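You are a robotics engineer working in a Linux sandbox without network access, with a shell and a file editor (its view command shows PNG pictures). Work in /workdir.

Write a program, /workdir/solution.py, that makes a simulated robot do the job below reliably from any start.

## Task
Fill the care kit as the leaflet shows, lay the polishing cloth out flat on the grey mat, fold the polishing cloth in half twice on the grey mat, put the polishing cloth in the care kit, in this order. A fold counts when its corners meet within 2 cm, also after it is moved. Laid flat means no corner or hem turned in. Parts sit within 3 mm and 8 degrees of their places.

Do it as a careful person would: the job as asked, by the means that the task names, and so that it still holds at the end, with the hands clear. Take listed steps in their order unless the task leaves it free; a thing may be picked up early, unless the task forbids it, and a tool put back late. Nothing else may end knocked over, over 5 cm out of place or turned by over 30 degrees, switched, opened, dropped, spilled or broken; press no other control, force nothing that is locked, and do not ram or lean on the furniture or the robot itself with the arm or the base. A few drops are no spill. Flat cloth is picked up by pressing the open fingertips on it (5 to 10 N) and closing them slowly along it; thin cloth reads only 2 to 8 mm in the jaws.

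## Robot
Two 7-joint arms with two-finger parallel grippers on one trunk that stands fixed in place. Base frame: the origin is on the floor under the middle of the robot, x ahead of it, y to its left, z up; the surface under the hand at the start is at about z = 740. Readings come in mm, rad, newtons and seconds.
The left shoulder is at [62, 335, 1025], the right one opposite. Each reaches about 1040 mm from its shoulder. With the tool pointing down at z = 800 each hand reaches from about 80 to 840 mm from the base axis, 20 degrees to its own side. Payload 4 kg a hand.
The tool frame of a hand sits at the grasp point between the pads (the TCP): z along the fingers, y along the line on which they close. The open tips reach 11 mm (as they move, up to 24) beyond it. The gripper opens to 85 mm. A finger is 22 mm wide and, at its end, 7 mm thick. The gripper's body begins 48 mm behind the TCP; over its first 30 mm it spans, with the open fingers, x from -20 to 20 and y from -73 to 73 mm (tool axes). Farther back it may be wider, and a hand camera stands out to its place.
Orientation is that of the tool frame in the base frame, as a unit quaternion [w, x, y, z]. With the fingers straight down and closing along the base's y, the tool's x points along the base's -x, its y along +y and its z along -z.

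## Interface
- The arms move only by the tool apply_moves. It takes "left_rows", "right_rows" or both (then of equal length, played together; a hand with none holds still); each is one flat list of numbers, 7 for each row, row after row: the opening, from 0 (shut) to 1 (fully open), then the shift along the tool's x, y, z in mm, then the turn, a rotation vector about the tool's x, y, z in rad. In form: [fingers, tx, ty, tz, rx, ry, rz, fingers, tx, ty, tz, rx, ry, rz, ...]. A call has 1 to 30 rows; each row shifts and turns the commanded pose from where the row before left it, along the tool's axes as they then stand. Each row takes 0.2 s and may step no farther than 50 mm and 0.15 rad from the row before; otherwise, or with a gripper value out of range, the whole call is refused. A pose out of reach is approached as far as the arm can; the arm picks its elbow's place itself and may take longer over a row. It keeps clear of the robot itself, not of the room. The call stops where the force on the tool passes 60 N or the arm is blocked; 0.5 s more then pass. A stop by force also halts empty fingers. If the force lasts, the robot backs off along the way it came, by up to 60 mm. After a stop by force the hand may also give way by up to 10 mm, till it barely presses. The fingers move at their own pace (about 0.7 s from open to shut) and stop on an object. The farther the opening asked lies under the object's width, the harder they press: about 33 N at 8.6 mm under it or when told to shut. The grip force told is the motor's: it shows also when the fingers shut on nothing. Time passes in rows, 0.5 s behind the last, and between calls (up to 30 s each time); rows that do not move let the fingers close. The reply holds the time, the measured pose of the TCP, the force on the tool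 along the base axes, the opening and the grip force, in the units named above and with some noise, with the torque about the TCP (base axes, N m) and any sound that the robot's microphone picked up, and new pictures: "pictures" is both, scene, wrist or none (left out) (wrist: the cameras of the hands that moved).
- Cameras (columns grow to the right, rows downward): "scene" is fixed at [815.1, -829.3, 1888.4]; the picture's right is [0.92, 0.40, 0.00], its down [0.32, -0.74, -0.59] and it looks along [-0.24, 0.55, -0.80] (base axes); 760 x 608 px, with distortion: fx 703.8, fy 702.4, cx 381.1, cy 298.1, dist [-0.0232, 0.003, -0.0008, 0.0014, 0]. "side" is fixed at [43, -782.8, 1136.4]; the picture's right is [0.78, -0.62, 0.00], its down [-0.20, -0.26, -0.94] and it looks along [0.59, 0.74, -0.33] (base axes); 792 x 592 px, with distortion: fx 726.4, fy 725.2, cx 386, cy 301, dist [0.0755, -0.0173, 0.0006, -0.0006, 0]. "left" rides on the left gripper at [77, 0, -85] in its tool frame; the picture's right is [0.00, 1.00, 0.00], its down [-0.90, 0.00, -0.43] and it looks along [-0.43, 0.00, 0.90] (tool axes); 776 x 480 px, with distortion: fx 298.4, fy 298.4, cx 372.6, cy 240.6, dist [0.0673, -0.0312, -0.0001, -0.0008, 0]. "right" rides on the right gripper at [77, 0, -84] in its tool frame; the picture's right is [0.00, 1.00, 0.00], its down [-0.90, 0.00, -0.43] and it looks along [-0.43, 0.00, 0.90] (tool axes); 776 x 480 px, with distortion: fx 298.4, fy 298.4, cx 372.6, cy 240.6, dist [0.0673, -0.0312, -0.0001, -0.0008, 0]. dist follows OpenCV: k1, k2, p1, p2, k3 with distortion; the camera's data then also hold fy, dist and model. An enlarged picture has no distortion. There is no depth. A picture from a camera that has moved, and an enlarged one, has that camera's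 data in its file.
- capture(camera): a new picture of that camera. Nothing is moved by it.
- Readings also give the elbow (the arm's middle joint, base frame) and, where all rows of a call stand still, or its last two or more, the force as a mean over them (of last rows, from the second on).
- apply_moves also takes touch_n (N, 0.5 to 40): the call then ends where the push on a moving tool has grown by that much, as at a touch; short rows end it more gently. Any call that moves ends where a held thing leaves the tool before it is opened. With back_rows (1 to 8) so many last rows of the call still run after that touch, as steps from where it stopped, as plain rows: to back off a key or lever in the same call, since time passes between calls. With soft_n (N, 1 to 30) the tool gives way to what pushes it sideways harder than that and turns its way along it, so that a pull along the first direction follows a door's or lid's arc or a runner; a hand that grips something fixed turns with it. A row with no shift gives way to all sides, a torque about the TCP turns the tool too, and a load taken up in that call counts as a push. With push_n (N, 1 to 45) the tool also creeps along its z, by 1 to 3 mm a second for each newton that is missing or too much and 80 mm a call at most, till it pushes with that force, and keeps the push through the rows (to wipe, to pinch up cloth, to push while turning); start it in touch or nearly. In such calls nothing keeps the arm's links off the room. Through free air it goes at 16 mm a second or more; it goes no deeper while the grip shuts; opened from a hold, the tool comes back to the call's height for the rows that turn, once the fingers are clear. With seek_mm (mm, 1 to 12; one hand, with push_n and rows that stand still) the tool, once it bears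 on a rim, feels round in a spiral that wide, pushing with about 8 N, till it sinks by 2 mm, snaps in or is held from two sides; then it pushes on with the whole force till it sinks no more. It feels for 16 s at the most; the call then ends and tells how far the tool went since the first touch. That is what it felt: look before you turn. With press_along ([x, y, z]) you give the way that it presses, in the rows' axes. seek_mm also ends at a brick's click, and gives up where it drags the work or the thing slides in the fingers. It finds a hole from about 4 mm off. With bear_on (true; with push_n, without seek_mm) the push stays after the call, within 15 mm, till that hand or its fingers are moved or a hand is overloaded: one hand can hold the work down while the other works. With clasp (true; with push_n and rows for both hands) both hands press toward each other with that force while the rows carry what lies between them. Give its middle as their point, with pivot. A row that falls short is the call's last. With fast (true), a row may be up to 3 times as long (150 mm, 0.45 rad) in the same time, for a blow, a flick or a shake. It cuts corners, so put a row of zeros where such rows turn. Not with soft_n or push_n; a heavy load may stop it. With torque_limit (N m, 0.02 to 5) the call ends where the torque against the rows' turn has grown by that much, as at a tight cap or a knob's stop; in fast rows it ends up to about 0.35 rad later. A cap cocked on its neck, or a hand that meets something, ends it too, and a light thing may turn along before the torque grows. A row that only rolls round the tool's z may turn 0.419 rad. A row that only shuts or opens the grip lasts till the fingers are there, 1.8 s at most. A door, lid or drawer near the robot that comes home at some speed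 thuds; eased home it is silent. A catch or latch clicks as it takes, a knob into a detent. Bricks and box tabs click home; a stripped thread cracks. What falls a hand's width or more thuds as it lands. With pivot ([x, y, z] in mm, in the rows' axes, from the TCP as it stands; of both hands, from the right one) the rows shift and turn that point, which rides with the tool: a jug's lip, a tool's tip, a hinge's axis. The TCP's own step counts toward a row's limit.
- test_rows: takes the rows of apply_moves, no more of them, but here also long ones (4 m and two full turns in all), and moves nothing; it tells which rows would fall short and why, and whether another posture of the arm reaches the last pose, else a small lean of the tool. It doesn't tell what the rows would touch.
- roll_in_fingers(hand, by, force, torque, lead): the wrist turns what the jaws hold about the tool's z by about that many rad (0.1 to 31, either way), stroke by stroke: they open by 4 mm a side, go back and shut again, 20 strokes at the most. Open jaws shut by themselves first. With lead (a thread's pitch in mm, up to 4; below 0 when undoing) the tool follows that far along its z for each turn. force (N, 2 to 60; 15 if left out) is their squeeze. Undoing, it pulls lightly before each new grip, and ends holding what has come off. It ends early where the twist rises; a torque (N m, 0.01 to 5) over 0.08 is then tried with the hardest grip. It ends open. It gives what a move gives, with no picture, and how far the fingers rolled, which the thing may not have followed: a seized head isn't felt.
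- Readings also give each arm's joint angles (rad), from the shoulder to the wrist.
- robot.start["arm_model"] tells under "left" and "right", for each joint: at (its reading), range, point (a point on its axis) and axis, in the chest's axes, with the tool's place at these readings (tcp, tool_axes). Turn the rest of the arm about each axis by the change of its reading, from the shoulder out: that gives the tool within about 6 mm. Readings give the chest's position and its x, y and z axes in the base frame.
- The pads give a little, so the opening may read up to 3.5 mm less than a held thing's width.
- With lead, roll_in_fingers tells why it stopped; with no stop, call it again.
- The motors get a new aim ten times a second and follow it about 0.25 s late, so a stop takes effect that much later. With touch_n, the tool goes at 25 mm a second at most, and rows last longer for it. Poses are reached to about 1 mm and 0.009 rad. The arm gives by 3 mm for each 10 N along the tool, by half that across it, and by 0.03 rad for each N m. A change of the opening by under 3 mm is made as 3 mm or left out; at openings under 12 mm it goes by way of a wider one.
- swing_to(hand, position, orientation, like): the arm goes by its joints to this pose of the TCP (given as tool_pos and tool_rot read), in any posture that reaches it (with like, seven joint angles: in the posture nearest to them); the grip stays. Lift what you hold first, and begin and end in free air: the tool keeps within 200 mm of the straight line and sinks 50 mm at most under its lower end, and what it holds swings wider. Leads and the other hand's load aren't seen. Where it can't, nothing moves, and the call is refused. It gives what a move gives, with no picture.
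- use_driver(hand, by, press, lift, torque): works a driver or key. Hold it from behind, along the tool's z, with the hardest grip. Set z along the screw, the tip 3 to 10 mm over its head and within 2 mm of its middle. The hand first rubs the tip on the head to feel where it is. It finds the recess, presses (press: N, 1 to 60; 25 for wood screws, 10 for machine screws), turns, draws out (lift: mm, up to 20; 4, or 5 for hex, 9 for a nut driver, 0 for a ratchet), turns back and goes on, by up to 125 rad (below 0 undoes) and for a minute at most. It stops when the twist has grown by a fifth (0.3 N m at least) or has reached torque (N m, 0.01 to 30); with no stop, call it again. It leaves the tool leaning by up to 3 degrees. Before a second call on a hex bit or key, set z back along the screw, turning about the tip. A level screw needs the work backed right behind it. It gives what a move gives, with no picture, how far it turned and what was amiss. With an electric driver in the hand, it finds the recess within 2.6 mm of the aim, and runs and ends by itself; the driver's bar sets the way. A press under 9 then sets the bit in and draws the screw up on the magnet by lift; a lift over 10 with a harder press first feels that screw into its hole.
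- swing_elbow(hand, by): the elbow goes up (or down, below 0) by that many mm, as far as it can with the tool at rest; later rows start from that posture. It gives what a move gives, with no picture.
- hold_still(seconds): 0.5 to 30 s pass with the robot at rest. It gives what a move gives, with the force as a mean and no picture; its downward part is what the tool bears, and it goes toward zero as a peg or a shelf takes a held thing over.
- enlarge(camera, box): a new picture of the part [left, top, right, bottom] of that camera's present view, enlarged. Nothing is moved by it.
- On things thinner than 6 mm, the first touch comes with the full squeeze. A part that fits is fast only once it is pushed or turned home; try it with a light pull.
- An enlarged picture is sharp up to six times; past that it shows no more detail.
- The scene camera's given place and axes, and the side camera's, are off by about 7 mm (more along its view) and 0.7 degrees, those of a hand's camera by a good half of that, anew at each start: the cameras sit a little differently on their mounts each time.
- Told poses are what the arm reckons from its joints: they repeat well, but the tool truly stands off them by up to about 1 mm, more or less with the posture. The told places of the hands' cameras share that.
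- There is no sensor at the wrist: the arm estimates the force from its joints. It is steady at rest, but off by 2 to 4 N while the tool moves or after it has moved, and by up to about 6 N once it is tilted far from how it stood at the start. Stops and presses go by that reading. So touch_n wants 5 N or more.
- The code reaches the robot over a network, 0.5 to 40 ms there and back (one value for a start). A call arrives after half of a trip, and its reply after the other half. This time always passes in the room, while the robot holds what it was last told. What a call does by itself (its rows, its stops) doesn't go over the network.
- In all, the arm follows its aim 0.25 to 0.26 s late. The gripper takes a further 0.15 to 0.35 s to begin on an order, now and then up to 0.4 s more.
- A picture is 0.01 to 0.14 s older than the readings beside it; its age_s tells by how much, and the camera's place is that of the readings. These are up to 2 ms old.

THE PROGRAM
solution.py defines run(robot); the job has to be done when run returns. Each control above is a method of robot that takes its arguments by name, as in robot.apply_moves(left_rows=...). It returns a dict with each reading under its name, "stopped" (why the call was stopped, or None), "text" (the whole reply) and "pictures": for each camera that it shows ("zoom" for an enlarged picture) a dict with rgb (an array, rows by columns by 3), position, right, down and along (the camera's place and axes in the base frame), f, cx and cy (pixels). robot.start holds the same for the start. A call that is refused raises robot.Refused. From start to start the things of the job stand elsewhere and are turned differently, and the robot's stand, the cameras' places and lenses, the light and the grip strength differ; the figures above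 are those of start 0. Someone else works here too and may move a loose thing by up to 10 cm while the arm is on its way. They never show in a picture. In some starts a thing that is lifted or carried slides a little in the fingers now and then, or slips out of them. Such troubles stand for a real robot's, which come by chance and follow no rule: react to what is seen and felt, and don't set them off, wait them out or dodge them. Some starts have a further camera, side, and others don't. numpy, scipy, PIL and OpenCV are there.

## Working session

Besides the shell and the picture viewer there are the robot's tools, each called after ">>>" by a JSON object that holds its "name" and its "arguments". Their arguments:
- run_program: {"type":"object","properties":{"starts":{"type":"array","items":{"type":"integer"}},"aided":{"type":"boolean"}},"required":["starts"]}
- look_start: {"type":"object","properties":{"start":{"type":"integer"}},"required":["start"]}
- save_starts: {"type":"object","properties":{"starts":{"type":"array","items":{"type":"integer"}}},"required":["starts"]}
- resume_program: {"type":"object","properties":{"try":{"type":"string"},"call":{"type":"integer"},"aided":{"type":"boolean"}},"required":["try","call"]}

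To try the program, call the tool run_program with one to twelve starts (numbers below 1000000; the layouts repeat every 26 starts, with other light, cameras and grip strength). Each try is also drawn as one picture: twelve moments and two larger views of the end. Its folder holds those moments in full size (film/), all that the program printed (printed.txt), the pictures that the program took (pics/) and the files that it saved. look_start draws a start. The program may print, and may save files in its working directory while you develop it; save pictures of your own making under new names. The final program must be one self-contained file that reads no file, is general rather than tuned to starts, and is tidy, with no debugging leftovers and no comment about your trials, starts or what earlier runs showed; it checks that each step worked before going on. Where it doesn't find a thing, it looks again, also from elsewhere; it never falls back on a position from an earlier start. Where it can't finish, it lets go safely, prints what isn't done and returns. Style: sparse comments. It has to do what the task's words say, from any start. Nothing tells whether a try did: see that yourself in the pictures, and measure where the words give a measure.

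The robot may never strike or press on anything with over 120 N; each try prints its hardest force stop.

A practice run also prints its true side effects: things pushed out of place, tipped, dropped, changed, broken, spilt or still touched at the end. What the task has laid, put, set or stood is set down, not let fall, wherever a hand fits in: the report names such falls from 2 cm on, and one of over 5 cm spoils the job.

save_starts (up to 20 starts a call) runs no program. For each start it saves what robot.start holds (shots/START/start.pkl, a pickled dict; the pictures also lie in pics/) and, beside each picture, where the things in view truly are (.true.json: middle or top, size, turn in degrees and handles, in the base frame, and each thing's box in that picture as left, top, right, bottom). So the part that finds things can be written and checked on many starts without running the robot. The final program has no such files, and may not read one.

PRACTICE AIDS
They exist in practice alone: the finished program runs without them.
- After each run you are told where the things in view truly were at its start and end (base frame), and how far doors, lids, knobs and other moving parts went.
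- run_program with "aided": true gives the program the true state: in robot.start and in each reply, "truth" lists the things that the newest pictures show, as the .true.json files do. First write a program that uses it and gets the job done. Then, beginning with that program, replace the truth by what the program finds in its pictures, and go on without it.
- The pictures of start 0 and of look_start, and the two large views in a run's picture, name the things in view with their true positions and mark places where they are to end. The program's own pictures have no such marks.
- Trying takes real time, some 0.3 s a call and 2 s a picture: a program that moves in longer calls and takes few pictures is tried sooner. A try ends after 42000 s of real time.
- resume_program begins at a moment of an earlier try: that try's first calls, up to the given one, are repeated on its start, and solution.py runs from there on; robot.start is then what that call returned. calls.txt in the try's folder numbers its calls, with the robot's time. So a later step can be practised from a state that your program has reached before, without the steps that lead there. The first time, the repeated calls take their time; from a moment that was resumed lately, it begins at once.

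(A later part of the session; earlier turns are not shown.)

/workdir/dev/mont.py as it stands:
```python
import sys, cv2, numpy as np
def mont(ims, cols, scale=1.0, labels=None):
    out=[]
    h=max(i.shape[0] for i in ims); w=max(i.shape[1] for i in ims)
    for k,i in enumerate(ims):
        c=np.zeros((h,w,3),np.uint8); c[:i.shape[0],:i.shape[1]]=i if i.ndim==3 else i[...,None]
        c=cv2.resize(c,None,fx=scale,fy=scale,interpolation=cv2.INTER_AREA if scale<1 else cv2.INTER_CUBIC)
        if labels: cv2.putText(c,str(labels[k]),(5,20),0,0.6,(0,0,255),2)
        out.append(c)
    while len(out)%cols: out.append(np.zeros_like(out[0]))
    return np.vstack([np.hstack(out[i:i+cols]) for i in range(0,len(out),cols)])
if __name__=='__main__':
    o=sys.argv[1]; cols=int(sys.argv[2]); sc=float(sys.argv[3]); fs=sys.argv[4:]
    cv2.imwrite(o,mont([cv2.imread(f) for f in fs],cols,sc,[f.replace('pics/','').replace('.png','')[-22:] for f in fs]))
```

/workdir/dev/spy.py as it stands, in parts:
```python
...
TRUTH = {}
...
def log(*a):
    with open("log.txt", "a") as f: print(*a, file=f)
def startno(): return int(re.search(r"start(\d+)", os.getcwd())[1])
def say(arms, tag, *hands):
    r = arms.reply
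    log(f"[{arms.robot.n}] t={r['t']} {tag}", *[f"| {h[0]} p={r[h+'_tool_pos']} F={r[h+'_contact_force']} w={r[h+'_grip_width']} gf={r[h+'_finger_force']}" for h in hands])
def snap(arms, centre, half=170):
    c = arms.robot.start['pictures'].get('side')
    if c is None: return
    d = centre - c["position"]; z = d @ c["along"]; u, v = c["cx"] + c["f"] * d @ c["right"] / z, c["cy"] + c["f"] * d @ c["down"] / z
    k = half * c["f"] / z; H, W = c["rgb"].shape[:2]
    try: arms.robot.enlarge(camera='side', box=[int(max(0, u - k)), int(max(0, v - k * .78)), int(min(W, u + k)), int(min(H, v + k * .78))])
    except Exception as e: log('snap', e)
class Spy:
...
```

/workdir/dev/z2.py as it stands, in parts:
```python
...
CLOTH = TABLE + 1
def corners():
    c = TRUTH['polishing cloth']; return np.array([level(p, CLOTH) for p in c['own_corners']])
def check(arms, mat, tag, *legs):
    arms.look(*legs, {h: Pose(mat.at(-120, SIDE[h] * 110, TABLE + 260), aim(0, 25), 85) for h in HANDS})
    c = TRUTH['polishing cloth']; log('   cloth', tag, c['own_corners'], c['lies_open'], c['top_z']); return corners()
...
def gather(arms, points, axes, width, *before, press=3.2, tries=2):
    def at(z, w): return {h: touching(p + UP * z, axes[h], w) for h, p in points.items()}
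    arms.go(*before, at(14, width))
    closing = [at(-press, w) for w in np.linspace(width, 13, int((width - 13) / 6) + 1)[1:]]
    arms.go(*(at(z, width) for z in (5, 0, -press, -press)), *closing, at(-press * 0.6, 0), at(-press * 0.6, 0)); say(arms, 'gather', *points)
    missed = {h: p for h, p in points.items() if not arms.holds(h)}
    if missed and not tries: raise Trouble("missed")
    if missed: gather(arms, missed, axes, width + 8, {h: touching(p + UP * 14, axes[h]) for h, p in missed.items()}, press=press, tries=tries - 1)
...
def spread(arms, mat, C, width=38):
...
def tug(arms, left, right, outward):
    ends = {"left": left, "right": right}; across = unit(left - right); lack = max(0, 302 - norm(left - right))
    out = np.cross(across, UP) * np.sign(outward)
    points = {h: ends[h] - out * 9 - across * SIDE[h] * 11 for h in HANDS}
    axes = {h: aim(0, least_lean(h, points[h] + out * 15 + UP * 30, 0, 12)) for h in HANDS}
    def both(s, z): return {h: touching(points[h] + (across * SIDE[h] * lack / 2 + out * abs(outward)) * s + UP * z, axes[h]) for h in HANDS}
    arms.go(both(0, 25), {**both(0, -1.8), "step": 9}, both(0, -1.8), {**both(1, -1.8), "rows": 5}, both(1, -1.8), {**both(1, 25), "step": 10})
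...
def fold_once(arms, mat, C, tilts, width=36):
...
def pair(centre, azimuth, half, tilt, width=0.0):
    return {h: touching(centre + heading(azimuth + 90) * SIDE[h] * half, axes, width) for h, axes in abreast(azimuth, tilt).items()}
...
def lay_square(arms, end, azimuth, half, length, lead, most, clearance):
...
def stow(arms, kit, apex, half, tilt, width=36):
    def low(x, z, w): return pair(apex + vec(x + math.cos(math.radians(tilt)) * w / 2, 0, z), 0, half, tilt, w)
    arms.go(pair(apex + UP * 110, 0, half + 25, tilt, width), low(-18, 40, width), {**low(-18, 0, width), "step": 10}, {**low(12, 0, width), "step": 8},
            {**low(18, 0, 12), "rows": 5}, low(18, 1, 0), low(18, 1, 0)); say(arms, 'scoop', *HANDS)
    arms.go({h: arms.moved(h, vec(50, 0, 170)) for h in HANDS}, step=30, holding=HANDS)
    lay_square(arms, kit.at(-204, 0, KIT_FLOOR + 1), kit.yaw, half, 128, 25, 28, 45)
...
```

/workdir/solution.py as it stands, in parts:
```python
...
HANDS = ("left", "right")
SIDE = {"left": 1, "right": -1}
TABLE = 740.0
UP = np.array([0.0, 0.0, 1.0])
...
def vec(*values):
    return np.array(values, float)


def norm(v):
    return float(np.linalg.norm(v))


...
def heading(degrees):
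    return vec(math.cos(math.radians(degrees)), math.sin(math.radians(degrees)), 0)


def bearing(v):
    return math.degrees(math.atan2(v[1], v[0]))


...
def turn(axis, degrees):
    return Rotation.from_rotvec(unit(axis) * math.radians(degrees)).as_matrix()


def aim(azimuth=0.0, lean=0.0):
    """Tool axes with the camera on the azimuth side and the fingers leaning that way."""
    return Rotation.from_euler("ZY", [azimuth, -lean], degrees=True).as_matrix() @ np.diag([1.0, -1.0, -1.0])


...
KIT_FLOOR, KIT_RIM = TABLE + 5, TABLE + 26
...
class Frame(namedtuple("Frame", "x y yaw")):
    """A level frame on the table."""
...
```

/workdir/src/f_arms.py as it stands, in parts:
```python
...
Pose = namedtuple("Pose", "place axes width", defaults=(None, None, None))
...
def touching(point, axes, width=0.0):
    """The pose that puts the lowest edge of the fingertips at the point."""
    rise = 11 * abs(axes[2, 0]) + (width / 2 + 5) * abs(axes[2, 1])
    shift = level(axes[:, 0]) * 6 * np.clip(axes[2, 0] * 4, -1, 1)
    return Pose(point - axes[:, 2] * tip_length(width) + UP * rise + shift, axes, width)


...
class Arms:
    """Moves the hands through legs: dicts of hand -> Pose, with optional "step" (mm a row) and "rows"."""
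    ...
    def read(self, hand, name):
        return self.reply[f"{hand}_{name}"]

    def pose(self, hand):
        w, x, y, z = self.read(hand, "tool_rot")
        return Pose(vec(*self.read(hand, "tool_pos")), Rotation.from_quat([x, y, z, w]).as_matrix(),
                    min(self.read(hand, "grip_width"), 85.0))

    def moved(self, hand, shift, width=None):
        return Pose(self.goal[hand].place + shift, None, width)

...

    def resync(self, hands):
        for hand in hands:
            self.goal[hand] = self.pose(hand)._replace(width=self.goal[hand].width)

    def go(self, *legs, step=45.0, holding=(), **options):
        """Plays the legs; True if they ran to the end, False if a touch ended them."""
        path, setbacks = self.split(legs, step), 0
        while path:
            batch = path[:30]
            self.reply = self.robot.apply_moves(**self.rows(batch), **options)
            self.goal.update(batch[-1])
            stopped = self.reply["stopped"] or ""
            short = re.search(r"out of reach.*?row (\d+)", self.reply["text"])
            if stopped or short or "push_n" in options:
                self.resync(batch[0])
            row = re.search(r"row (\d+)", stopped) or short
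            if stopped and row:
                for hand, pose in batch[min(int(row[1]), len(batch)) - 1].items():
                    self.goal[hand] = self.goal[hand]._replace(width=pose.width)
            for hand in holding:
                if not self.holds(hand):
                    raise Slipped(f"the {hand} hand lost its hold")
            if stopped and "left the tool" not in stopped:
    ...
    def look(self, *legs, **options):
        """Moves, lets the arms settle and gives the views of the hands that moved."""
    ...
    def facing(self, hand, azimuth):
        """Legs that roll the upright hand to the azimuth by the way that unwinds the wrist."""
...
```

```bash
cd /workdir; cat > dev/lg.sh <<'EOF'
#!/bin/bash
for d in "$@"; do echo "== $d"; sed 's/\.0\([],]\)/\1/g; s/, /,/g; s/np.float64//g; s/; the commanded pose.*//; s/.name.: //; s/.size.: \[[^]]*\],//; s/,.box.: \[[^]]*\]//; s/.centre.: //; s/,.foot_top_z.:/ z/' runs/$d/log.txt | cut -c1-200; done
EOF
dev/lg.sh 018_start2 | sed -n '15,21p'; dev/lg.sh 018_start3 018_start5 018_start6 | grep -v -e lookA -e ' down ' -e '^cal' -e 'left plan' -e ' set ' -e '  held' -e '\] t=.* over' | cut -c1-130
```

```text
[16] t=58.5 lookA | l p=[582,286.4,874.9] F=[-0.7,2.1,3] w=85.2 gf=0.0
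[18] t=61.1 down | l p=[653.7,265.4,781.5] F=[-0.6,1.3,1.9] w=60.5 gf=0.0
[19] t=63.6 shut | l p=[653.7,265.4,781.7] F=[-0.8,1.1,2.3] w=43.9 gf=19.6
   polish tin [660. 263. 740.] [660,264,755]
    <22> stopped in row 2 (left hand): the force on the tool changed by as much as was asked
[22] t=68.8 set | l p=[527.8,159.9,781.7] F=[-0.3,2.2,1.6] w=43.9 gf=19.8
  relay [534.6 159.2 740. ] {'polish tin',[534,160,754],'yaw': 89,'tilt': 0 z [740,769]}
== 018_start3
[8] t=23.9 shut | l p=[715.5,237.5,791.6] F=[0.4,-1.5,0.8] w=27.9 gf=23.2
   cleaner bottle [721. 241. 740.] [721,241,776]
    <11> stopped in row 2 (left hand): the force on the tool changed by as much as was asked
  relay [587.3 151.8 740. ] {'cleaner bottle',[588,152,776],'yaw': 117,'tilt': 0 z [740,812]}
[17] t=41.5 shut | r p=[581.7,146.1,789.3] F=[1.4,1.6,0.3] w=27.6 gf=20.2
   cleaner bottle [588. 152. 740.] [588,152,776]
  over [ 806.4 -250.5  760. ] [805,-252,799] 0
    <21> the right tool went since the first touch: [-0.3,0.2,-0.3]
[21] t=68.1 seek | r p=[800,-258.3,794.3] F=[4.6,-2.1,8.7] w=27.6 gf=20.6
  depth [-0.2 -0.4 -1.3]
  IN [ 806.4 -250.5  760. ] {'cleaner bottle',[807,-253,781],'yaw': 125,'tilt': 0 z [745,817]}
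[27] t=79.3 shut | l p=[664.2,305.8,781.8] F=[-1.8,-1.3,1.3] w=43.5 gf=20.2
   polish tin [671. 306. 740.] [671,305,755]
    <30> stopped in row 2 (left hand): the force on the tool changed by as much as was asked
  relay [587.3 151.8 740. ] {'polish tin',[586,151,754],'yaw': 84,'tilt': 0 z [740,769]}
[36] t=96.8 shut | r p=[573,149.1,778.2] F=[1.2,2.2,-0.2] w=44.1 gf=20.4
   polish tin [586. 151. 740.] [581,157,755]
  over [ 806.5 -306.3  760. ] [805,-299,773] 0
    <40> the right tool went since the first touch: [0.6,1.2,-1.4]
[40] t=121.8 seek | r p=[798.4,-307.2,795.4] F=[0.7,-0.1,7.5] w=43.5 gf=20.5
  depth [-2.4  5.9 10.3]
  IN [ 806.5 -306.3  760. ] {'polish tin',[805,-302,767],'yaw': 90,'tilt': 26 z [744,790]}
[46] t=131.7 shut | l p=[598.4,368.6,781.6] F=[0.5,-1.2,2.5] w=26.8 gf=19.7
   black loupe [607. 369. 740.] [607,369,757]
  relay [587.3 151.8 740. ] {'black loupe',[589,151,757],'yaw': 35,'tilt': 0 z [740,774]}
[55] t=149.9 shut | r p=[586.3,149.2,771.9] F=[0.6,2.7,0] w=31.5 gf=20.8
   black loupe [589. 151. 740.] [589,152,757]
  over [ 806.7 -366.   760. ] [800,-369,782] 0
    <59> the right tool went since the first touch: [1.4,5.3,-2.1]
[59] t=176.1 seek | r p=[798.8,-367,788.8] F=[-1.6,4.9,9] w=31.5 gf=20.9
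  depth [-1.8  6.2  2.5]
  IN [ 806.7 -366.   760. ] {'black loupe',[807,-364,768],'yaw': 43,'tilt': 33 z [741,794]}
[65] t=186.6 shut | l p=[762.4,271.2,790.8] F=[-1.4,-1.6,1.3] w=17.7 gf=23.4
   link tube [771. 270. 740.] [771,270,769]
  relay [587.3 151.8 740. ] {'link tube',[588,151,769],'yaw': -55,'tilt': 0 z [740,798]}
[74] t=203.2 shut | r p=[582.5,141.5,778.4] F=[-0.2,3.4,-0.1] w=17.7 gf=20.2
   link tube [588. 151. 740.] [590,149,769]
  over [ 806.8 -415.8  760. ] [808,-417,798] 0
    <78> the right tool went since the first touch: [-3.1,6.3,-12.1] stopped in row 8 (right hand): it sank and bears again,or is 
[78] t=220.8 seek | r p=[797.3,-420.1,785.4] F=[1.4,2.1,2.3] w=17.7 gf=20.5
  depth [ -3.2   3.2 -10.7]
  IN [ 806.8 -415.8  760. ] {'link tube',[804,-412,774],'yaw': -50,'tilt': 0 z [745,803]}
== 018_start5
[9] t=25.9 shut | r p=[421,244,790.5] F=[-0.8,2.1,0] w=27.5 gf=23.6
   cleaner bottle [427. 252. 740.] [427,251,776]
  over [ 706.5 -199.4  760. ] [707,-199,795] 0
    <13> the right tool went since the first touch: [0.1,-0.7,-0.4]
[13] t=51.6 seek | r p=[701.9,-206,798.7] F=[-1.4,2,7.7] w=27.5 gf=23.6
  depth [1.6 0.7 3.1]
  IN [ 706.5 -199.4  760. ] {'cleaner bottle',[708,-200,781],'yaw': -30,'tilt': 0 z [745,817]}
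[19] t=62.6 shut | l p=[655.4,263.9,780.9] F=[-1.8,-2.8,1.5] w=43.6 gf=21.8
   polish tin [663. 262. 740.] [663,264,755]
    <22> stopped in row 2 (left hand): the force on the tool changed by as much as was asked
  relay [485.3 210.3 740. ] {'polish tin',[486,212,754],'yaw': -149,'tilt': 0 z [740,769]}
[28] t=81.0 shut | r p=[474,202.8,773.4] F=[-0.7,1.3,-1.2] w=44.0 gf=22.0
   polish tin [486. 212. 740.] [484,214,755]
  over [ 706.5 -255.2  760. ] [709,-251,778] 0
    <32> the right tool went since the first touch: [1.4,-4.2,-8.3] stopped in row 8 (right hand): it sank and bears again,or is h
[32] t=97.4 seek | r p=[700.7,-267.3,783.8] F=[-0.7,1.4,0.3] w=44.0 gf=21.8
  depth [-0.  -5.3 -1.3]
  IN [ 706.5 -255.2  760. ] {'polish tin',[713,-252,759],'yaw': -148,'tilt': 0 z [745,774]}
[38] t=107.5 shut | l p=[610.7,411.9,781.7] F=[2.5,-2.3,0.5] w=27.3 gf=17.6
   black loupe [620. 413. 740.] [620,414,757]
  relay [485.3 210.3 740. ] {'black loupe',[486,211,757],'yaw': 13,'tilt': 0 z [740,774]}
[47] t=126.8 shut | r p=[479.4,203.1,781.7] F=[-0.6,1.5,0.5] w=26.8 gf=17.1
   black loupe [486. 211. 740.] [486,211,757]
  over [ 706.4 -314.9  760. ] [708,-314,779] 0
    <51> the right tool went since the first touch: [1,3.9,-0.8]
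[51] t=152.3 seek | r p=[702.4,-316.9,800] F=[-1.2,4.5,6.6] w=26.8 gf=17.7
  depth [ 2.1  5.2 13.7]
  IN [ 706.4 -314.9  760. ] {'black loupe',[721,-310,768],'yaw': 18,'tilt': 50 z [742,793]}
[58] t=165.7 shut | r p=[481.2,313,782.2] F=[-1.3,0.9,-1.1] w=18.0 gf=22.3
   link tube [484. 324. 740.] [488,322,769]
    <59> stopped in row 10 (right hand): the held thing left the tool
TROUBLE Slipped('the right hand lost its hold')
[59] t=168.2 trouble | l p=[464,440.3,969.8] F=[-2.6,-0.9,-0.3] w=85.1 gf=0.0 | r p=[519.9,132.6,828.1] F=[0,2.1,-0.4] w=10.8 gf=0
{'link tube': {'link tube',[548,220,749],'yaw': -61,'tilt': 90 z [738,760]},'cleaner bottle': {'name': 'cleaner bottle','centre': 
== 018_start6
[8] t=23.3 shut | l p=[694.4,398.4,792] F=[-1.6,-1.4,4.2] w=27.5 gf=35.0
   cleaner bottle [702. 399. 740.] [702,399,776]
    <11> stopped in row 2 (left hand): the force on the tool changed by as much as was asked
  relay [485.7 161.  740. ] {'cleaner bottle',[485,161,776],'yaw': -7,'tilt': 0 z [740,812]}
[17] t=42.4 shut | r p=[478.3,154.2,792.8] F=[-0.4,-0.8,2.4] w=27.3 gf=30.0
   cleaner bottle [485. 161. 740.] [484,162,776]
  over [ 707.3 -249.7  760. ] [707,-249,797] 0
    <21> the right tool went since the first touch: [0.1,-0.5,0]
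[21] t=68.1 seek | r p=[702.1,-257.3,797.9] F=[1.9,0.2,9.3] w=27.3 gf=30.5
  depth [ 0.9 -0.2  2.3]
  IN [ 707.3 -249.7  760. ] {'cleaner bottle',[708,-250,781],'yaw': -6,'tilt': 0 z [745,817]}
[28] t=81.5 shut | r p=[546.5,249.5,777.5] F=[-0.5,0,5] w=43.2 gf=22.9
   polish tin [556. 255. 740.] [552,257,755]
  over [ 707.3 -305.5  760. ] [705,-303,773] 0
    <32> the right tool went since the first touch: [1.8,2.1,-13.1] stopped in row 8 (right hand): it sank and bears again,or is h
[32] t=97.2 seek | r p=[700.9,-308.8,783.7] F=[-0.4,-0.5,1.1] w=43.2 gf=23.4
  depth [-0.7  3.5 -1.4]
  IN [ 707.3 -305.5  760. ] {'polish tin',[707,-301,759],'yaw': -7,'tilt': 0 z [745,774]}
[39] t=110.4 shut | r p=[453.6,279.1,780.9] F=[1.3,0.3,3.3] w=27.3 gf=16.6
   black loupe [458. 287. 740.] [458,287,757]
  over [ 707.3 -365.2  760. ] [707,-366,779] 0
    <43> the right tool went since the first touch: [1.1,3.6,-11.2] stopped in row 8 (right hand): it sank and bears again,or is h
[43] t=131.1 seek | r p=[702.9,-369.3,788.8] F=[0.8,0,4.1] w=26.7 gf=18.9
  depth [1.7 3.2 2.5]
  IN [ 707.3 -365.2  760. ] {'black loupe',[707,-364,762],'yaw': -18,'tilt': 0 z [745,779]}
[49] t=142.5 shut | l p=[764.6,349.9,790.3] F=[-0.8,0.6,2.1] w=17.7 gf=32.8
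   link tube [772. 351. 740.] [772,350,769]
  relay [485.7 161.  740. ] {'link tube',[485,161,769],'yaw': 81,'tilt': 0 z [740,798]}
[58] t=160.3 shut | r p=[478.6,153.4,789.5] F=[-1.5,-0.5,1.5] w=17.7 gf=33.9
   link tube [485. 161. 740.] [485,161,769]
  over [ 707.3 -415.   760. ] [708,-415,793] 0
    <62> the right tool went since the first touch: [-1.4,0.8,-13.2] stopped in row 8 (right hand): it sank and bears again,or is 
[62] t=173.1 seek | r p=[700.4,-421.7,794.6] F=[0.4,1,3] w=17.7 gf=33.4
  depth [-0.5  0.8 -1.5]
  IN [ 707.3 -415.   760. ] {'link tube',[707,-414,774],'yaw': 82,'tilt': 0 z [745,803]}
```

```bash
cd /workdir; dev/lg.sh 018_start{0,1,7,14,19,11} | grep -v -e '^cal' -e 'cloth start' -e '^half' -e '^{' -e ' laid ' -e 'hang |' | sed 's/ p=\[[^]]*\]//g; s/F=\[[^,]*,[^,]*,/Fz=[/g; s/,741\]/]/g; s/^\[[0-9]*\] //' | cut -c1-140
```

```text
== 018_start0
(50,14)
t=38.9 gather | l Fz=[1.8] w=2.7 gf=3.8 | r Fz=[2.4] w=2.0 gf=32.9
   cloth spread [[465,92],[464,-206],[759,-189],[750,97,742]] 0.97 752.0
   cloth tug [[467,89],[470,-206],[771,-194],[760,103,744]] 0.99 745.0
t=73.3 gather | l Fz=[2.1] w=2.0 gf=32.8 | r Fz=[3.5] w=7.7 gf=17.5
   cloth fold1 [[479,-114],[467,-112],[748,-6,747],[751,-6]] 0.51 752.0
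edge -1.8196753982269342 half 61.40983769911348 az 21.1554462326046
t=91.3 gather | r Fz=[3.9] w=2.7 gf=32.8 | l Fz=[1] w=4.1 gf=4.2
t=92.9 lift | l Fz=[-2.2] w=2.4 gf=32.7 | r Fz=[-1.2] w=2.7 gf=32.0
tilts 4 44
   cloth hang [[743,-73,760],[725,-72,762],[747,-77,772],[748,-68,757]]
   cloth fold2 [[704,-72],[698,-74],[697,-74,744],[707,-67,744]] 0.26 764.0
t=114.8 scoop | l Fz=[0.3] w=6.0 gf=14.5 | r Fz=[-1.6] w=2.7 gf=32.8
tilts 28 28
   cloth hang [[666,-460,792],[664,-461,797],[666,-453,805],[669,-444,793]]
   cloth kit [[634,-459,746],[624,-459,746],[624,-456,748],[634,-447,750]] 0.26 766.0
== 018_start1
(58,14)
t=27.1 gather | l Fz=[2.4] w=2.1 gf=24.9 | r Fz=[3.6] w=2.1 gf=25.0
   cloth spread [[565,127],[565,-168],[858,-148,743],[844,144,745]] 0.95 748.0
   cloth tug [[565,128],[569,-164],[869,-150,744],[856,147,745]] 0.99 745.0
   cloth tug near [[562,133],[568,-167],[868,-150,744],[854,144,745]] 0.98 746.0
t=62.4 gather | l Fz=[3.3] w=6.9 gf=10.6 | r Fz=[2.6] w=8.1 gf=15.6
   cloth fold1 [[567,-106],[572,-113],[852,-2,744],[845,-15]] 0.51 752.0
edge -0.38925754064945295 half 60.694628770324734 az 19.900619133578605
t=85.2 gather | r Fz=[3.5] w=5.1 gf=3.6 | l Fz=[-0.5] w=4.8 gf=6.3
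t=86.8 lift | l Fz=[-2.6] w=3.6 gf=3.2 | r Fz=[2.2] w=2.7 gf=25.1
tilts 18 44
   cloth hang [[832,-71,757],[818,-77,766],[838,-71,766],[833,-70,762]]
   cloth fold2 [[785,-70],[773,-77],[779,-75,747],[781,-76]] 0.27 765.0
t=108.0 scoop | l Fz=[-0.8] w=2.4 gf=5.8 | r Fz=[3.7] w=0.9 gf=24.7
tilts 38 28
   cloth hang [[776,-217,767],[757,-386,774],[765,-396,793],[766,-227,766]]
TROUBLE Slipped('the right hand lost its hold')
t=118.0 trouble | l Fz=[-1.8] w=2.4 gf=6.2 | r Fz=[-0.3] w=0.3 gf=25.3
== 018_start7
(58,19)
t=35.4 gather | l Fz=[3] w=2.0 gf=42.4 | r Fz=[4.2] w=2.0 gf=41.9
   cloth spread [[418,82],[424,-214],[702,-183],[701,95,746]] 0.94 757.0
   cloth tug [[423,83],[430,-210],[715,-193,742],[714,101,746]] 0.96 752.0
   cloth tug near [[419,88],[428,-214],[717,-192,742],[712,99,746]] 0.97 750.0
t=72.1 gather | l Fz=[2.2] w=2.0 gf=41.7 | r Fz=[3.4] w=2.0 gf=41.9
   cloth fold1 [[421,-112],[416,-109],[692,-5,763],[696,-9,746]] 0.51 763.0
edge -2.4294935736466243 half 59.21474678682331 az 20.590224443713506
t=96.2 gather | r Fz=[4.4] w=4.0 gf=6.1 | l Fz=[3.9] w=2.4 gf=41.9
t=97.8 lift | l Fz=[0.3] w=2.4 gf=41.3 | r Fz=[-0.5] w=2.4 gf=42.3
tilts 0 40
   cloth hang [[713,-76,761],[704,-73,762],[729,-74,764],[718,-70,756]]
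   cloth fold2 [[665,-72],[663,-70],[663,-70,754],[671,-67,743]] 0.28 754.0
t=120.2 scoop | l Fz=[0.8] w=1.6 gf=42.3 | r Fz=[3.5] w=4.0 gf=6.5
tilts 20 28
   cloth hang [[615,-482,798],[605,-476,803],[628,-448,799],[618,-446,790]]
   cloth kit [[574,-481,746],[566,-478,746],[577,-449,758],[583,-447,749]] 0.26 767.0
== 018_start14
(50,19)
t=35.5 gather | l Fz=[5.2] w=6.4 gf=7.2 | r Fz=[2.6] w=2.0 gf=10.3
   cloth spread [[434,241],[421,-54],[716,-46,742],[706,239,742]] 0.93 758.0
   cloth tug [[433,237],[426,-58],[726,-52,744],[716,244,742]] 0.98 748.0
t=64.4 gather | l Fz=[4.3] w=2.8 gf=2.9 | r Fz=[4.2] w=8.0 gf=15.3
   cloth fold1 [[431,-95],[418,-93],[701,13,745],[701,13]] 0.51 753.0
edge -1.6392256599412462 half 58.81961282997063 az 21.1554462326046
t=84.1 gather | r Fz=[4.7] w=7.6 gf=11.0 | l Fz=[5.2] w=4.0 gf=4.7
t=85.3 lift | l Fz=[0.9] w=4.0 gf=4.7 | r Fz=[2.4] w=7.6 gf=11.1
tilts 0 42
   cloth hang [[679,-28],[709,-70,758],[721,-74,764],[743,14]]
   cloth fold2 [[677,-25,742],[681,-69,743],[675,-74,745],[717,9,743]] 0.31 772.0
t=107.4 scoop | l Fz=[1.4] w=3.2 gf=5.7 | r Fz=[0.2] w=1.6 gf=20.5
tilts 0 14
   cloth hang [[616,-170,746],[612,-289,768],[609,-290,782],[607,-180,747]]
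   cloth kit [[617,-190,746],[587,-287,747],[588,-287,749],[603,-194,749]] 0.28 781.0
== 018_start19
(58,19)
t=25.3 gather | l Fz=[3.3] w=2.4 gf=8.5 | r Fz=[2.2] w=2.4 gf=4.4
   cloth spread [[524,245],[513,-49],[803,-52,744],[805,238,742]] 0.95 752.0
   cloth tug [[525,243],[512,-49],[812,-55,746],[816,241,743]] 0.98 746.0
   cloth tug near [[523,247],[511,-52],[812,-55,746],[814,240,743]] 0.99 747.0
t=62.0 gather | l Fz=[3.4] w=2.4 gf=3.5 | r Fz=[2.7] w=7.2 gf=26.4
   cloth fold1 [[520,-90],[521,-98],[802,13,745],[795,9]] 0.52 753.0
edge -1.642167068035974 half 58.82108353401801 az 20.691442634768453
t=81.7 gather | r Fz=[4.4] w=2.8 gf=6.8 | l Fz=[1.9] w=2.8 gf=9.6
t=82.8 lift | l Fz=[-0.8] w=2.8 gf=8.6 | r Fz=[-0.3] w=2.8 gf=6.9
tilts 10 44
   cloth hang [[768,-55],[757,-83,764],[788,-78,764],[782,-66,756]]
   cloth fold2 [[752,-55],[726,-84,744],[730,-78,745],[736,-67,742]] 0.27 762.0
t=103.2 scoop | l Fz=[1.4] w=2.4 gf=32.5 | r Fz=[2.9] w=2.0 gf=32.6
tilts 14 28
   cloth hang [[699,-285,766],[710,-296,776],[717,-307,792],[717,-293,784]]
   cloth kit [[706,-288,746],[692,-299,749],[682,-309,750],[688,-296,749]] 0.28 764.0
== 018_start11
(58,19)
t=34.7 gather | l Fz=[2.9] w=2.9 gf=4.6 | r Fz=[2.7] w=2.0 gf=5.8
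   cloth spread [[521,190],[514,-106],[810,-92,745],[801,197,744]] 0.96 750.0
   cloth tug [[523,188],[520,-104],[820,-97,744],[812,201,744]] 0.98 746.0
   cloth tug near [[520,192],[520,-107],[820,-97,744],[810,199,744]] 0.99 747.0
t=72.9 gather | l Fz=[1.7] w=2.3 gf=5.5 | r Fz=[4.8] w=2.3 gf=6.7
   cloth fold1 [[517,-103],[515,-106,742],[798,-4,744],[796,-5]] 0.51 751.0
edge -0.4710602911639512 half 58.23553014558197 az 19.589214500963283
t=98.4 gather | r Fz=[3.9] w=3.5 gf=10.8 | l Fz=[2.1] w=2.9 gf=39.3
t=99.5 lift | l Fz=[-2.2] w=2.9 gf=38.6 | r Fz=[0.5] w=3.5 gf=9.2
tilts 10 44
   cloth hang [[762,-75,762],[755,-72,761],[780,-78,767],[771,-58,745]]
   cloth fold2 [[730,-72,742],[727,-73],[728,-75,747],[747,-56,745]] 0.27 762.0
t=119.6 scoop | l Fz=[0.8] w=3.2 gf=6.4 | r Fz=[2.3] w=0.9 gf=39.2
tilts 22 28
   cloth hang [[709,-257,746],[699,-321,761],[711,-352,796],[700,-248,746]]
   cloth kit [[699,-270,747],[674,-327,748],[678,-355,752],[688,-245,749]] 0.25 793.0
```

```bash
cd /workdir; for s in 0 1 7 14 19 11; do ls runs/018_start$s/pics/*zoom.png | tr '\n' ' '; echo; done | cut -c1-200; python3 dev/mont.py view/m.png 4 0.48 $(for s in 0 1 7 19 11; do ls runs/018_start$s/pics/*zoom.png | head -4;  n=$(ls runs/018_start$s/pics/*zoom.png | wc -l); [ $n = 3 ] && ls runs/018_start$s/pics/*side.png | tail -1; done)
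```

```text
runs/018_start0/pics/040_zoom.png runs/018_start0/pics/046_zoom.png runs/018_start0/pics/052_zoom.png runs/018_start0/pics/057_zoom.png 
runs/018_start1/pics/042_zoom.png runs/018_start1/pics/047_zoom.png runs/018_start1/pics/053_zoom.png 
runs/018_start7/pics/044_zoom.png runs/018_start7/pics/049_zoom.png runs/018_start7/pics/054_zoom.png runs/018_start7/pics/059_zoom.png 
runs/018_start14/pics/039_zoom.png runs/018_start14/pics/045_zoom.png runs/018_start14/pics/051_zoom.png runs/018_start14/pics/056_zoom.png 
runs/018_start19/pics/042_zoom.png runs/018_start19/pics/048_zoom.png runs/018_start19/pics/053_zoom.png runs/018_start19/pics/058_zoom.png 
runs/018_start11/pics/043_zoom.png runs/018_start11/pics/049_zoom.png runs/018_start11/pics/054_zoom.png runs/018_start11/pics/059_zoom.png 
```

View /workdir/view/m.png

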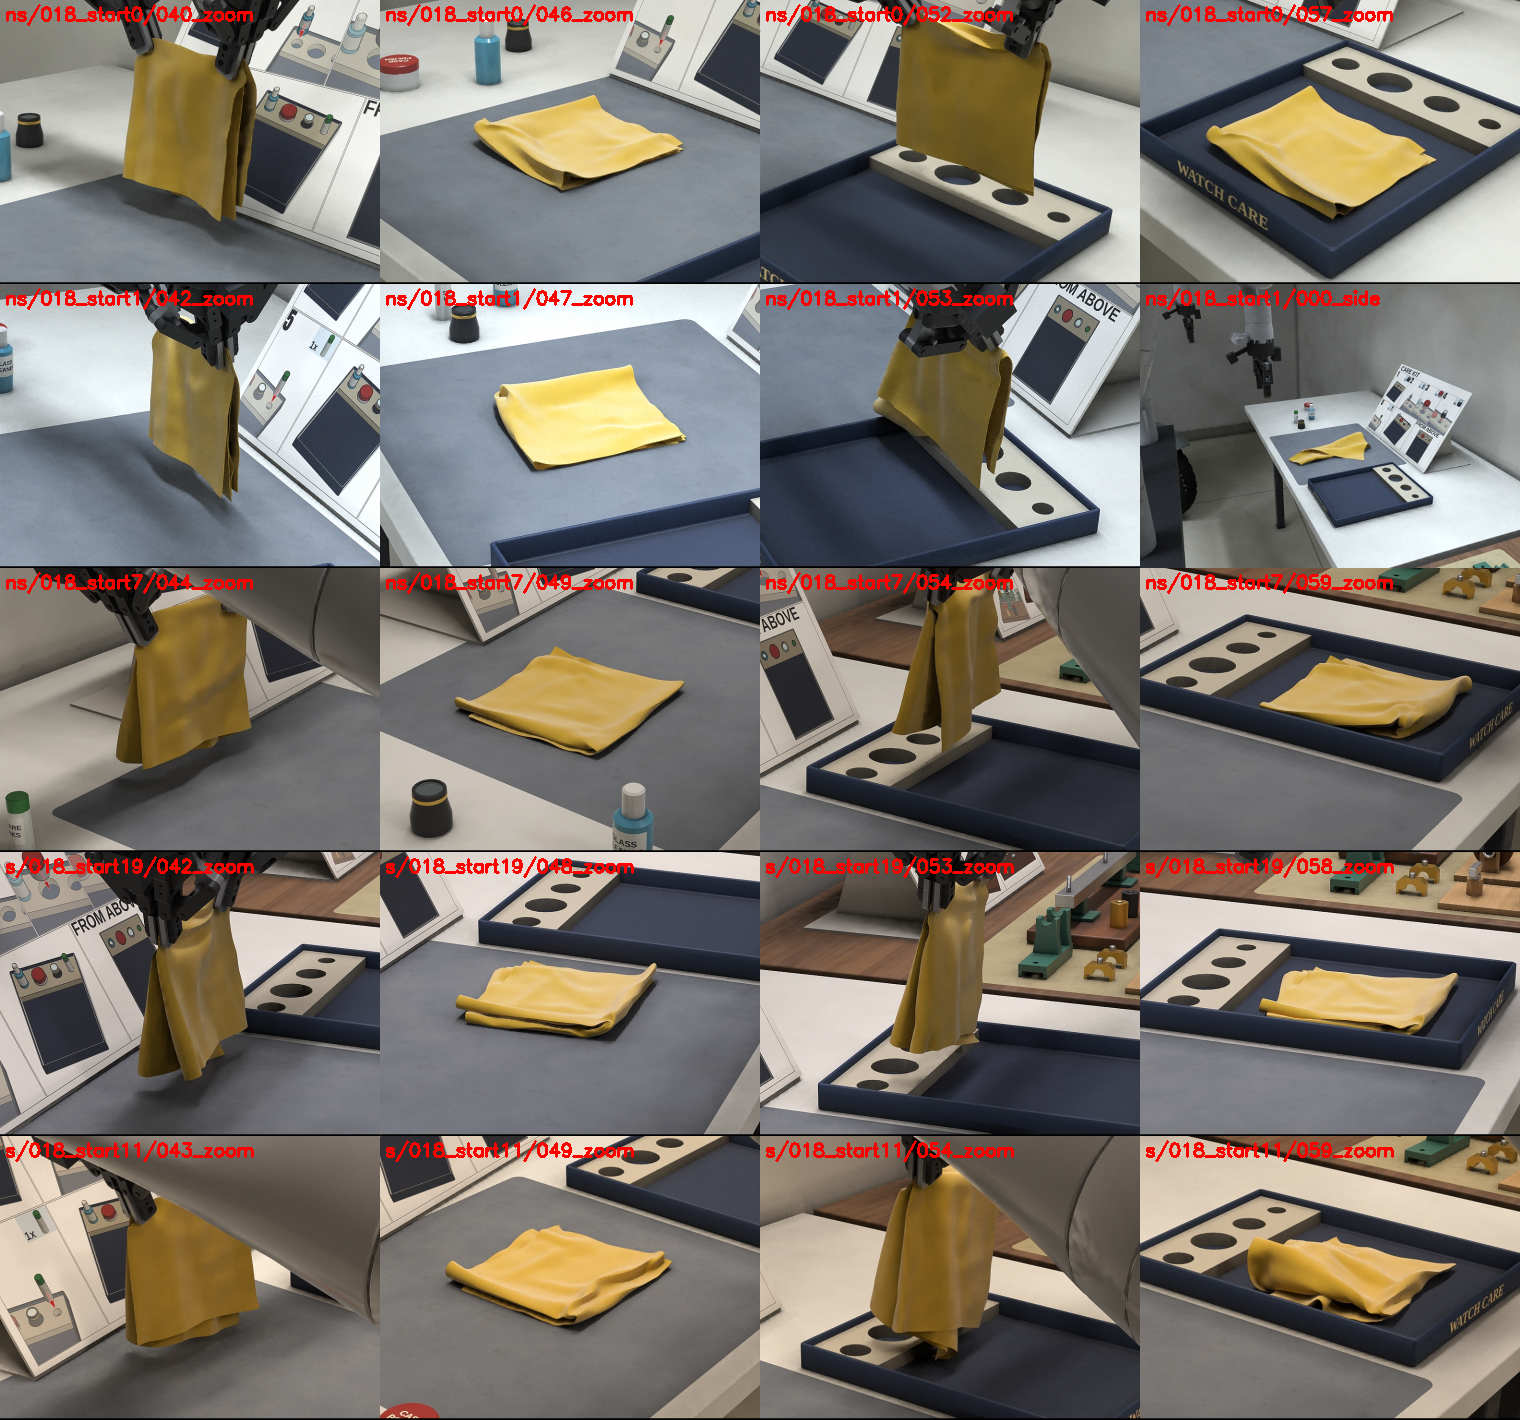

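```bash
cd /workdir; cat dev/x7.py; for d in 012_start59 013_start59; do sed 's/ p=\[[^]]*\]//g; s/\.0\([],]\)/\1/g; s/rt=[0-9]* //; s/, /,/g' runs/$d/log.txt | cut -c1-150 | tail -32; done
```

```text
def trial(g,M,w,press,lean,ws):
    h='right'; print('TRIAL',w,press); C=g.cloth()
    P=V(546,-122+15,742); R=aim(90,lean)
    g.go({'left':(M+V(-60,330,260),),h:(at(P+UP*60,R,w),R,w/85)})
    g.play({h:[(at(P+UP*z,R,w),R,w/85) for z in (30,14,5,0,-press/2,-press,-press)]}); g.show('down',[h])
    x=w
    for x1 in ws:
        g.play({h:[(at(P-UP*press,R,v),R,v/85) for v in np.linspace(x,x1,int((x-x1)/5)+1)[1:]]}); x=x1; g.show('close',[h])
        g.snap('side',P+V(0,-10,10),60); g.cloth()
    g.go({h:(at(P+UP*1.5,R,x),),'n':2},{h:(at(P+UP*1.5,R,x),),'n':1},{h:(at(P+UP*1.5,R),None,0),'n':2},{h:(at(P+UP*1.5,R),),'n':2}); g.show('shut',[h])
    g.snap('side',P+V(0,-10,10),60); g.cloth()
    g.go({h:(g.cmd[h][0]+UP*35,)},step=12); g.show('lift',[h])
    g.snap('side',P+UP*15,90); g.cloth()
def run(robot):
    g,M=resumed(robot)
    w,press,lean=[(64,3.5,8),(64,12,8)][runno()%2]
    trial(g,M,w,press,lean,(54,44,34,22))
TRIAL 64 3.5
   cloth  [[397,-109,741],[397,-111,741],[695,-100,749],[687,-115,741]] open 0.5 top 753.0
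[4] t=59.9 down | r F=[-1.1,-1.2,3.5] w=64.7 gf=1.4
[5] t=60.9 close | r F=[-1,-0.2,2.3] w=52.5 gf=0.6
   cloth  [[402,-114,741],[404,-118,741],[690,-105,749],[683,-119,741]] open 0.49 top 753.0
[7] t=62.2 close | r F=[-0.9,0.3,1.9] w=42.9 gf=0.4
   cloth  [[407,-118,741],[410,-122,741],[685,-108,749],[679,-122,741]] open 0.48 top 760.0
[9] t=63.8 close | r F=[-0.6,0.2,2.1] w=31.9 gf=0.5
   cloth  [[412,-121,741],[416,-126,741],[680,-113,749],[673,-126,741]] open 0.47 top 763.0
[11] t=65.4 close | r F=[-2,0.5,3.4] w=20.9 gf=0.9
   cloth  [[418,-125,741],[422,-129,741],[673,-118,749],[666,-130,741]] open 0.46 top 764.0
[13] t=77.1 shut | r F=[-0.7,0.6,-0.5] w=3.5 gf=9.8
   cloth  [[422,-127,741],[430,-134,741],[667,-122,748],[666,-130,741]] open 0.46 top 768.0
[15] t=78.3 lift | r F=[0,0,-0.8] w=3.2 gf=9.0
   cloth  [[432,-134,741],[441,-140,741],[653,-130,746],[654,-136,741]] open 0.43 top 803.0
TRIAL 64 12
   cloth  [[397,-109,741],[397,-111,741],[695,-100,749],[687,-115,741]] open 0.5 top 753.0
[4] t=61.2 down | r F=[-3.6,-0.8,15.7] w=65.5 gf=6.5
[5] t=62.7 close | r F=[-2.9,-1.9,17.4] w=53.9 gf=5.4
   cloth  [[406,-116,741],[407,-120,741],[692,-102,749],[684,-117,741]] open 0.49 top 755.0
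[7] t=65.0 close | r F=[-3.8,-1.3,18.4] w=42.9 gf=5.1
   cloth  [[410,-119,741],[411,-122,741],[685,-106,750],[677,-121,741]] open 0.49 top 760.0
[9] t=66.5 close | r F=[-3.8,-1.3,18.1] w=32.8 gf=3.8
   cloth  [[414,-121,741],[417,-125,741],[680,-110,750],[672,-124,741]] open 0.48 top 763.0
[11] t=68.3 close | r F=[-3.5,-0.9,17.4] w=20.3 gf=3.4
   cloth  [[420,-125,741],[424,-130,741],[673,-116,749],[667,-127,741]] open 0.47 top 765.0
  resync right [-0.6 -2.4 -0.2] stopped in row 4 (right hand): the held thing left the tool; the commanded pose is now the measured one
   (left the tool,row 4 )
[14] t=75.8 shut | r F=[-0.2,-0.1,0.8] w=3.2 gf=6.6
   cloth  [[423,-127,741],[431,-133,741],[663,-123,748],[663,-130,741]] open 0.45 top 769.0
[16] t=77.0 lift | r F=[0,-0.8,-1] w=3.2 gf=7.0
   cloth  [[435,-133,741],[443,-140,741],[653,-128,747],[652,-136,741]] open 0.43 top 803.0
```

```bash
cd /workdir; python3 - <<'EOF'
p='src/f_arms.py'; s=open(p).read()
old=s[s.index("    def resync("):s.index("    def go(")]
new='''    def resync(self, hands, exact):
        """Takes the measured pose for the commanded one; unless exact, only where they clearly differ."""
        for hand in hands:
            goal, now = self.goal[hand], self.pose(hand)
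            turned = Rotation.from_matrix(goal.axes.T @ now.axes).magnitude() > 0.015
            self.goal[hand] = Pose(now.place, now.axes if exact or turned else goal.axes, goal.width)

'''
s=s.replace(old,new).replace("self.resync(batch[0])",'self.resync(batch[0], "now the measured" in self.reply["text"])')
open(p,'w').write(s)
EOF
cat > dev/z3.py <<'EOF'
def layers(C):
    far, near = (C[2] + C[3]) / 2, (C[0] + C[1]) / 2; az = bearing(far - near); left = heading(az + 90); middle = (far + near) / 2
    return middle, az, left, ((C[0] + C[3]) / 2 - middle) @ left, ((C[1] + C[2]) / 2 - middle) @ left
def abreast(azimuth, tilt, lean=22):
    return {h: turn(heading(azimuth - 90), tilt) @ aim(azimuth - 90 * SIDE[h], lean if h == "right" else 48 - lean) for h in HANDS}
def trials(arms, mat, k):
    T = [(14, 3.2, 22, 6), (14, 7, 22, 6), (5, 3.2, 22, 6), (5, 7, 22, 6), (14, 3.2, 6, 6), (14, 7, 6, 6), (30, 7, 22, 6), (14, 3.2, 22, 3), (14, 1.8, 22, 6), (1, 3.2, 22, 6)]
    for i in range(10):
        inset, press, lean, step = T[(i * 3 + k * 2) % 10]; C = corners(); middle, az, left, lo, hi = layers(C); way = heading(az); middle = middle + way * ((i * 7) % 20 - 10)
        points = {"right": middle + left * (lo + inset) + UP, "left": middle + left * 140 + UP}; axes = abreast(az, 0, lean); W = 54
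        if inset == 30: points["left"] = points["left"] + left * 6
        def at(z, w): return {h: touching(p + UP * z, axes[h], w) for h, p in points.items()}
        if i == 0: arms.go(at(70, W))
        arms.go(at(22, W), at(8, W), at(0, W), at(-press, W), at(-press, W), *[at(-press, w) for w in np.linspace(W, 16, int((W - 16) / step) + 1)[1:]])
        D = (corners() - C) @ way * vec(1, 1, -1, -1); F = [arms.read(h, "contact_force")[2] for h in HANDS]
        arms.go(*[at(-press, w) for w in np.linspace(16, W, 7)[1:]], at(-press, W), at(-press, W), at(6, W), at(22, W))
        log('TRIAL', (inset, press, lean, step), 'upper edge %.0f' % (hi - lo), 'upper', D[1:3], 'lag', D[[1, 2]] - D[[0, 3]], F, 'left over', (corners() - C) @ way * vec(1, 1, -1, -1))
def fold_twice(arms, mat, C, width, inset, press, lean, most):
    middle, az, left, lo, hi = layers(C)
    points = {"right": middle + left * (lo + inset) + UP, "left": middle + left * 137 + UP}; half = norm(points["left"] - points["right"]) / 2
    log('upper edge', hi - lo, 'half', half)
    axes = abreast(az, 0, lean)
    gather(arms, points, axes, width, {h: touching(points[h] + UP * 70, axes[h], width) for h in HANDS}, press=press)
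    length = 150 - width / 2; end = vec(np.clip(575, mat.x - 60, mat.x - 20), np.clip(0, mat.y - 90, mat.y + 90), CLOTH)
    arms.go({h: arms.moved(h, UP * length) for h in HANDS}, step=30, holding=HANDS)
    tilt = lay_square(arms, end, 0, half, length, 48, most, 22)
    return end - heading(0) * (width / 2 - 2), half, tilt
def plough(arms, kit, apex, half, tilt, pin):
    W = pin + 14
    def low(z, w):
        t = min(14, math.degrees(math.asin(min(1, 3.0 / max(w, 1)))))
        return pair(apex + vec(pin - w / 2, 0, z), 0, half, t, w)
    arms.go(pair(apex + UP * 110, 0, half + 25, 0, W), low(35, W), low(14, W))
    arms.go(*(low(z, W) for z in (5, 0, -3, -3)), *(low(-3, w) for w in np.linspace(W, 14, int((W - 14) / 6) + 1)[1:]), low(-1.5, 0), low(-1.5, 0)); say(arms, 'plough', *HANDS)
    snap(arms, apex + vec(30, 0, 10), 110)
    L = 150 - pin
    arms.go({h: arms.moved(h, vec(40, 0, L + 42)) for h in HANDS}, step=30, holding=HANDS)
    lay_square(arms, kit.at(-190, 0, KIT_FLOOR + 1), kit.yaw, half, L, 25, 28, 45)
def run(robot):
    robot = Spy(robot); arms = Arms(robot); M = TRUTH['grey mat_top']['top']; mat, kit = Frame(M[0], M[1], 0), Frame(M[0] + 92, M[1] - 322, 0); mode = MODES[startno()]; log(mode)
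    try:
        arms.go(*({**a, **b} for a, b in zip(*(arms.facing(h, 0) for h in HANDS))))
        spread(arms, mat, corners()); arms.go({h: Pose() for h in HANDS}, pictures='wrist')
        C = corners(); tug(arms, C[3], C[2], 12); C = corners()
        if norm(C[0] - C[1]) < 292: tug(arms, C[0], C[1], -3); C = corners()
        arms.go({h: arms.moved(h, UP * 100) for h in HANDS})
        C = check(arms, mat, 'fold1', fold_once(arms, mat, C, {"left": (25, 42), "right": (0, 32)}))
        if isinstance(mode, int): return trials(arms, mat, mode)
        found = fold_twice(arms, mat, C, *mode[:5]); check(arms, mat, 'fold2'); snap(arms, found[0] + vec(70, 0, 0))
        plough(arms, kit, *found, mode[5]) if mode[5] else stow(arms, kit, *found[:2], 40)
        arms.look({"left": Pose(mat.at(-100, 50, TABLE + 260), aim(0, 25), 85), "right": Pose(kit.at(-200, 0, TABLE + 180), aim(0, 25), 85)}); snap(arms, kit.at(-120, 0))
        c = TRUTH['polishing cloth']; log('   cloth kit', c['own_corners'], c['lies_open'], c['top_z'])
    except Trouble as e:
        log('TROUBLE', repr(e)); say(arms, 'trouble', *HANDS); arms.go({h: Pose() for h in HANDS}, pictures='both')
MODES = {2: 0, 3: 1, 4: 2, 6: 3, 22: 4, 0: (50, 8, 5, 22, 44, 36), 1: (50, 5, 5, 22, 44, 46), 7: (50, 8, 5, 22, 15, 0), 14: (50, 5, 3.2, 22, 44, 36), 19: (50, 8, 7, 22, 30, 46), 11: (50, 5, 7, 22, 30, 36), 15: (50, 5, 5, 22, 10, 0)}
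EOF
cat src/[a-f]_*.py dev/spy.py dev/z1.py dev/z2.py dev/z3.py > solution.py; python3 -c "import solution"
```

```text
(no output)
```

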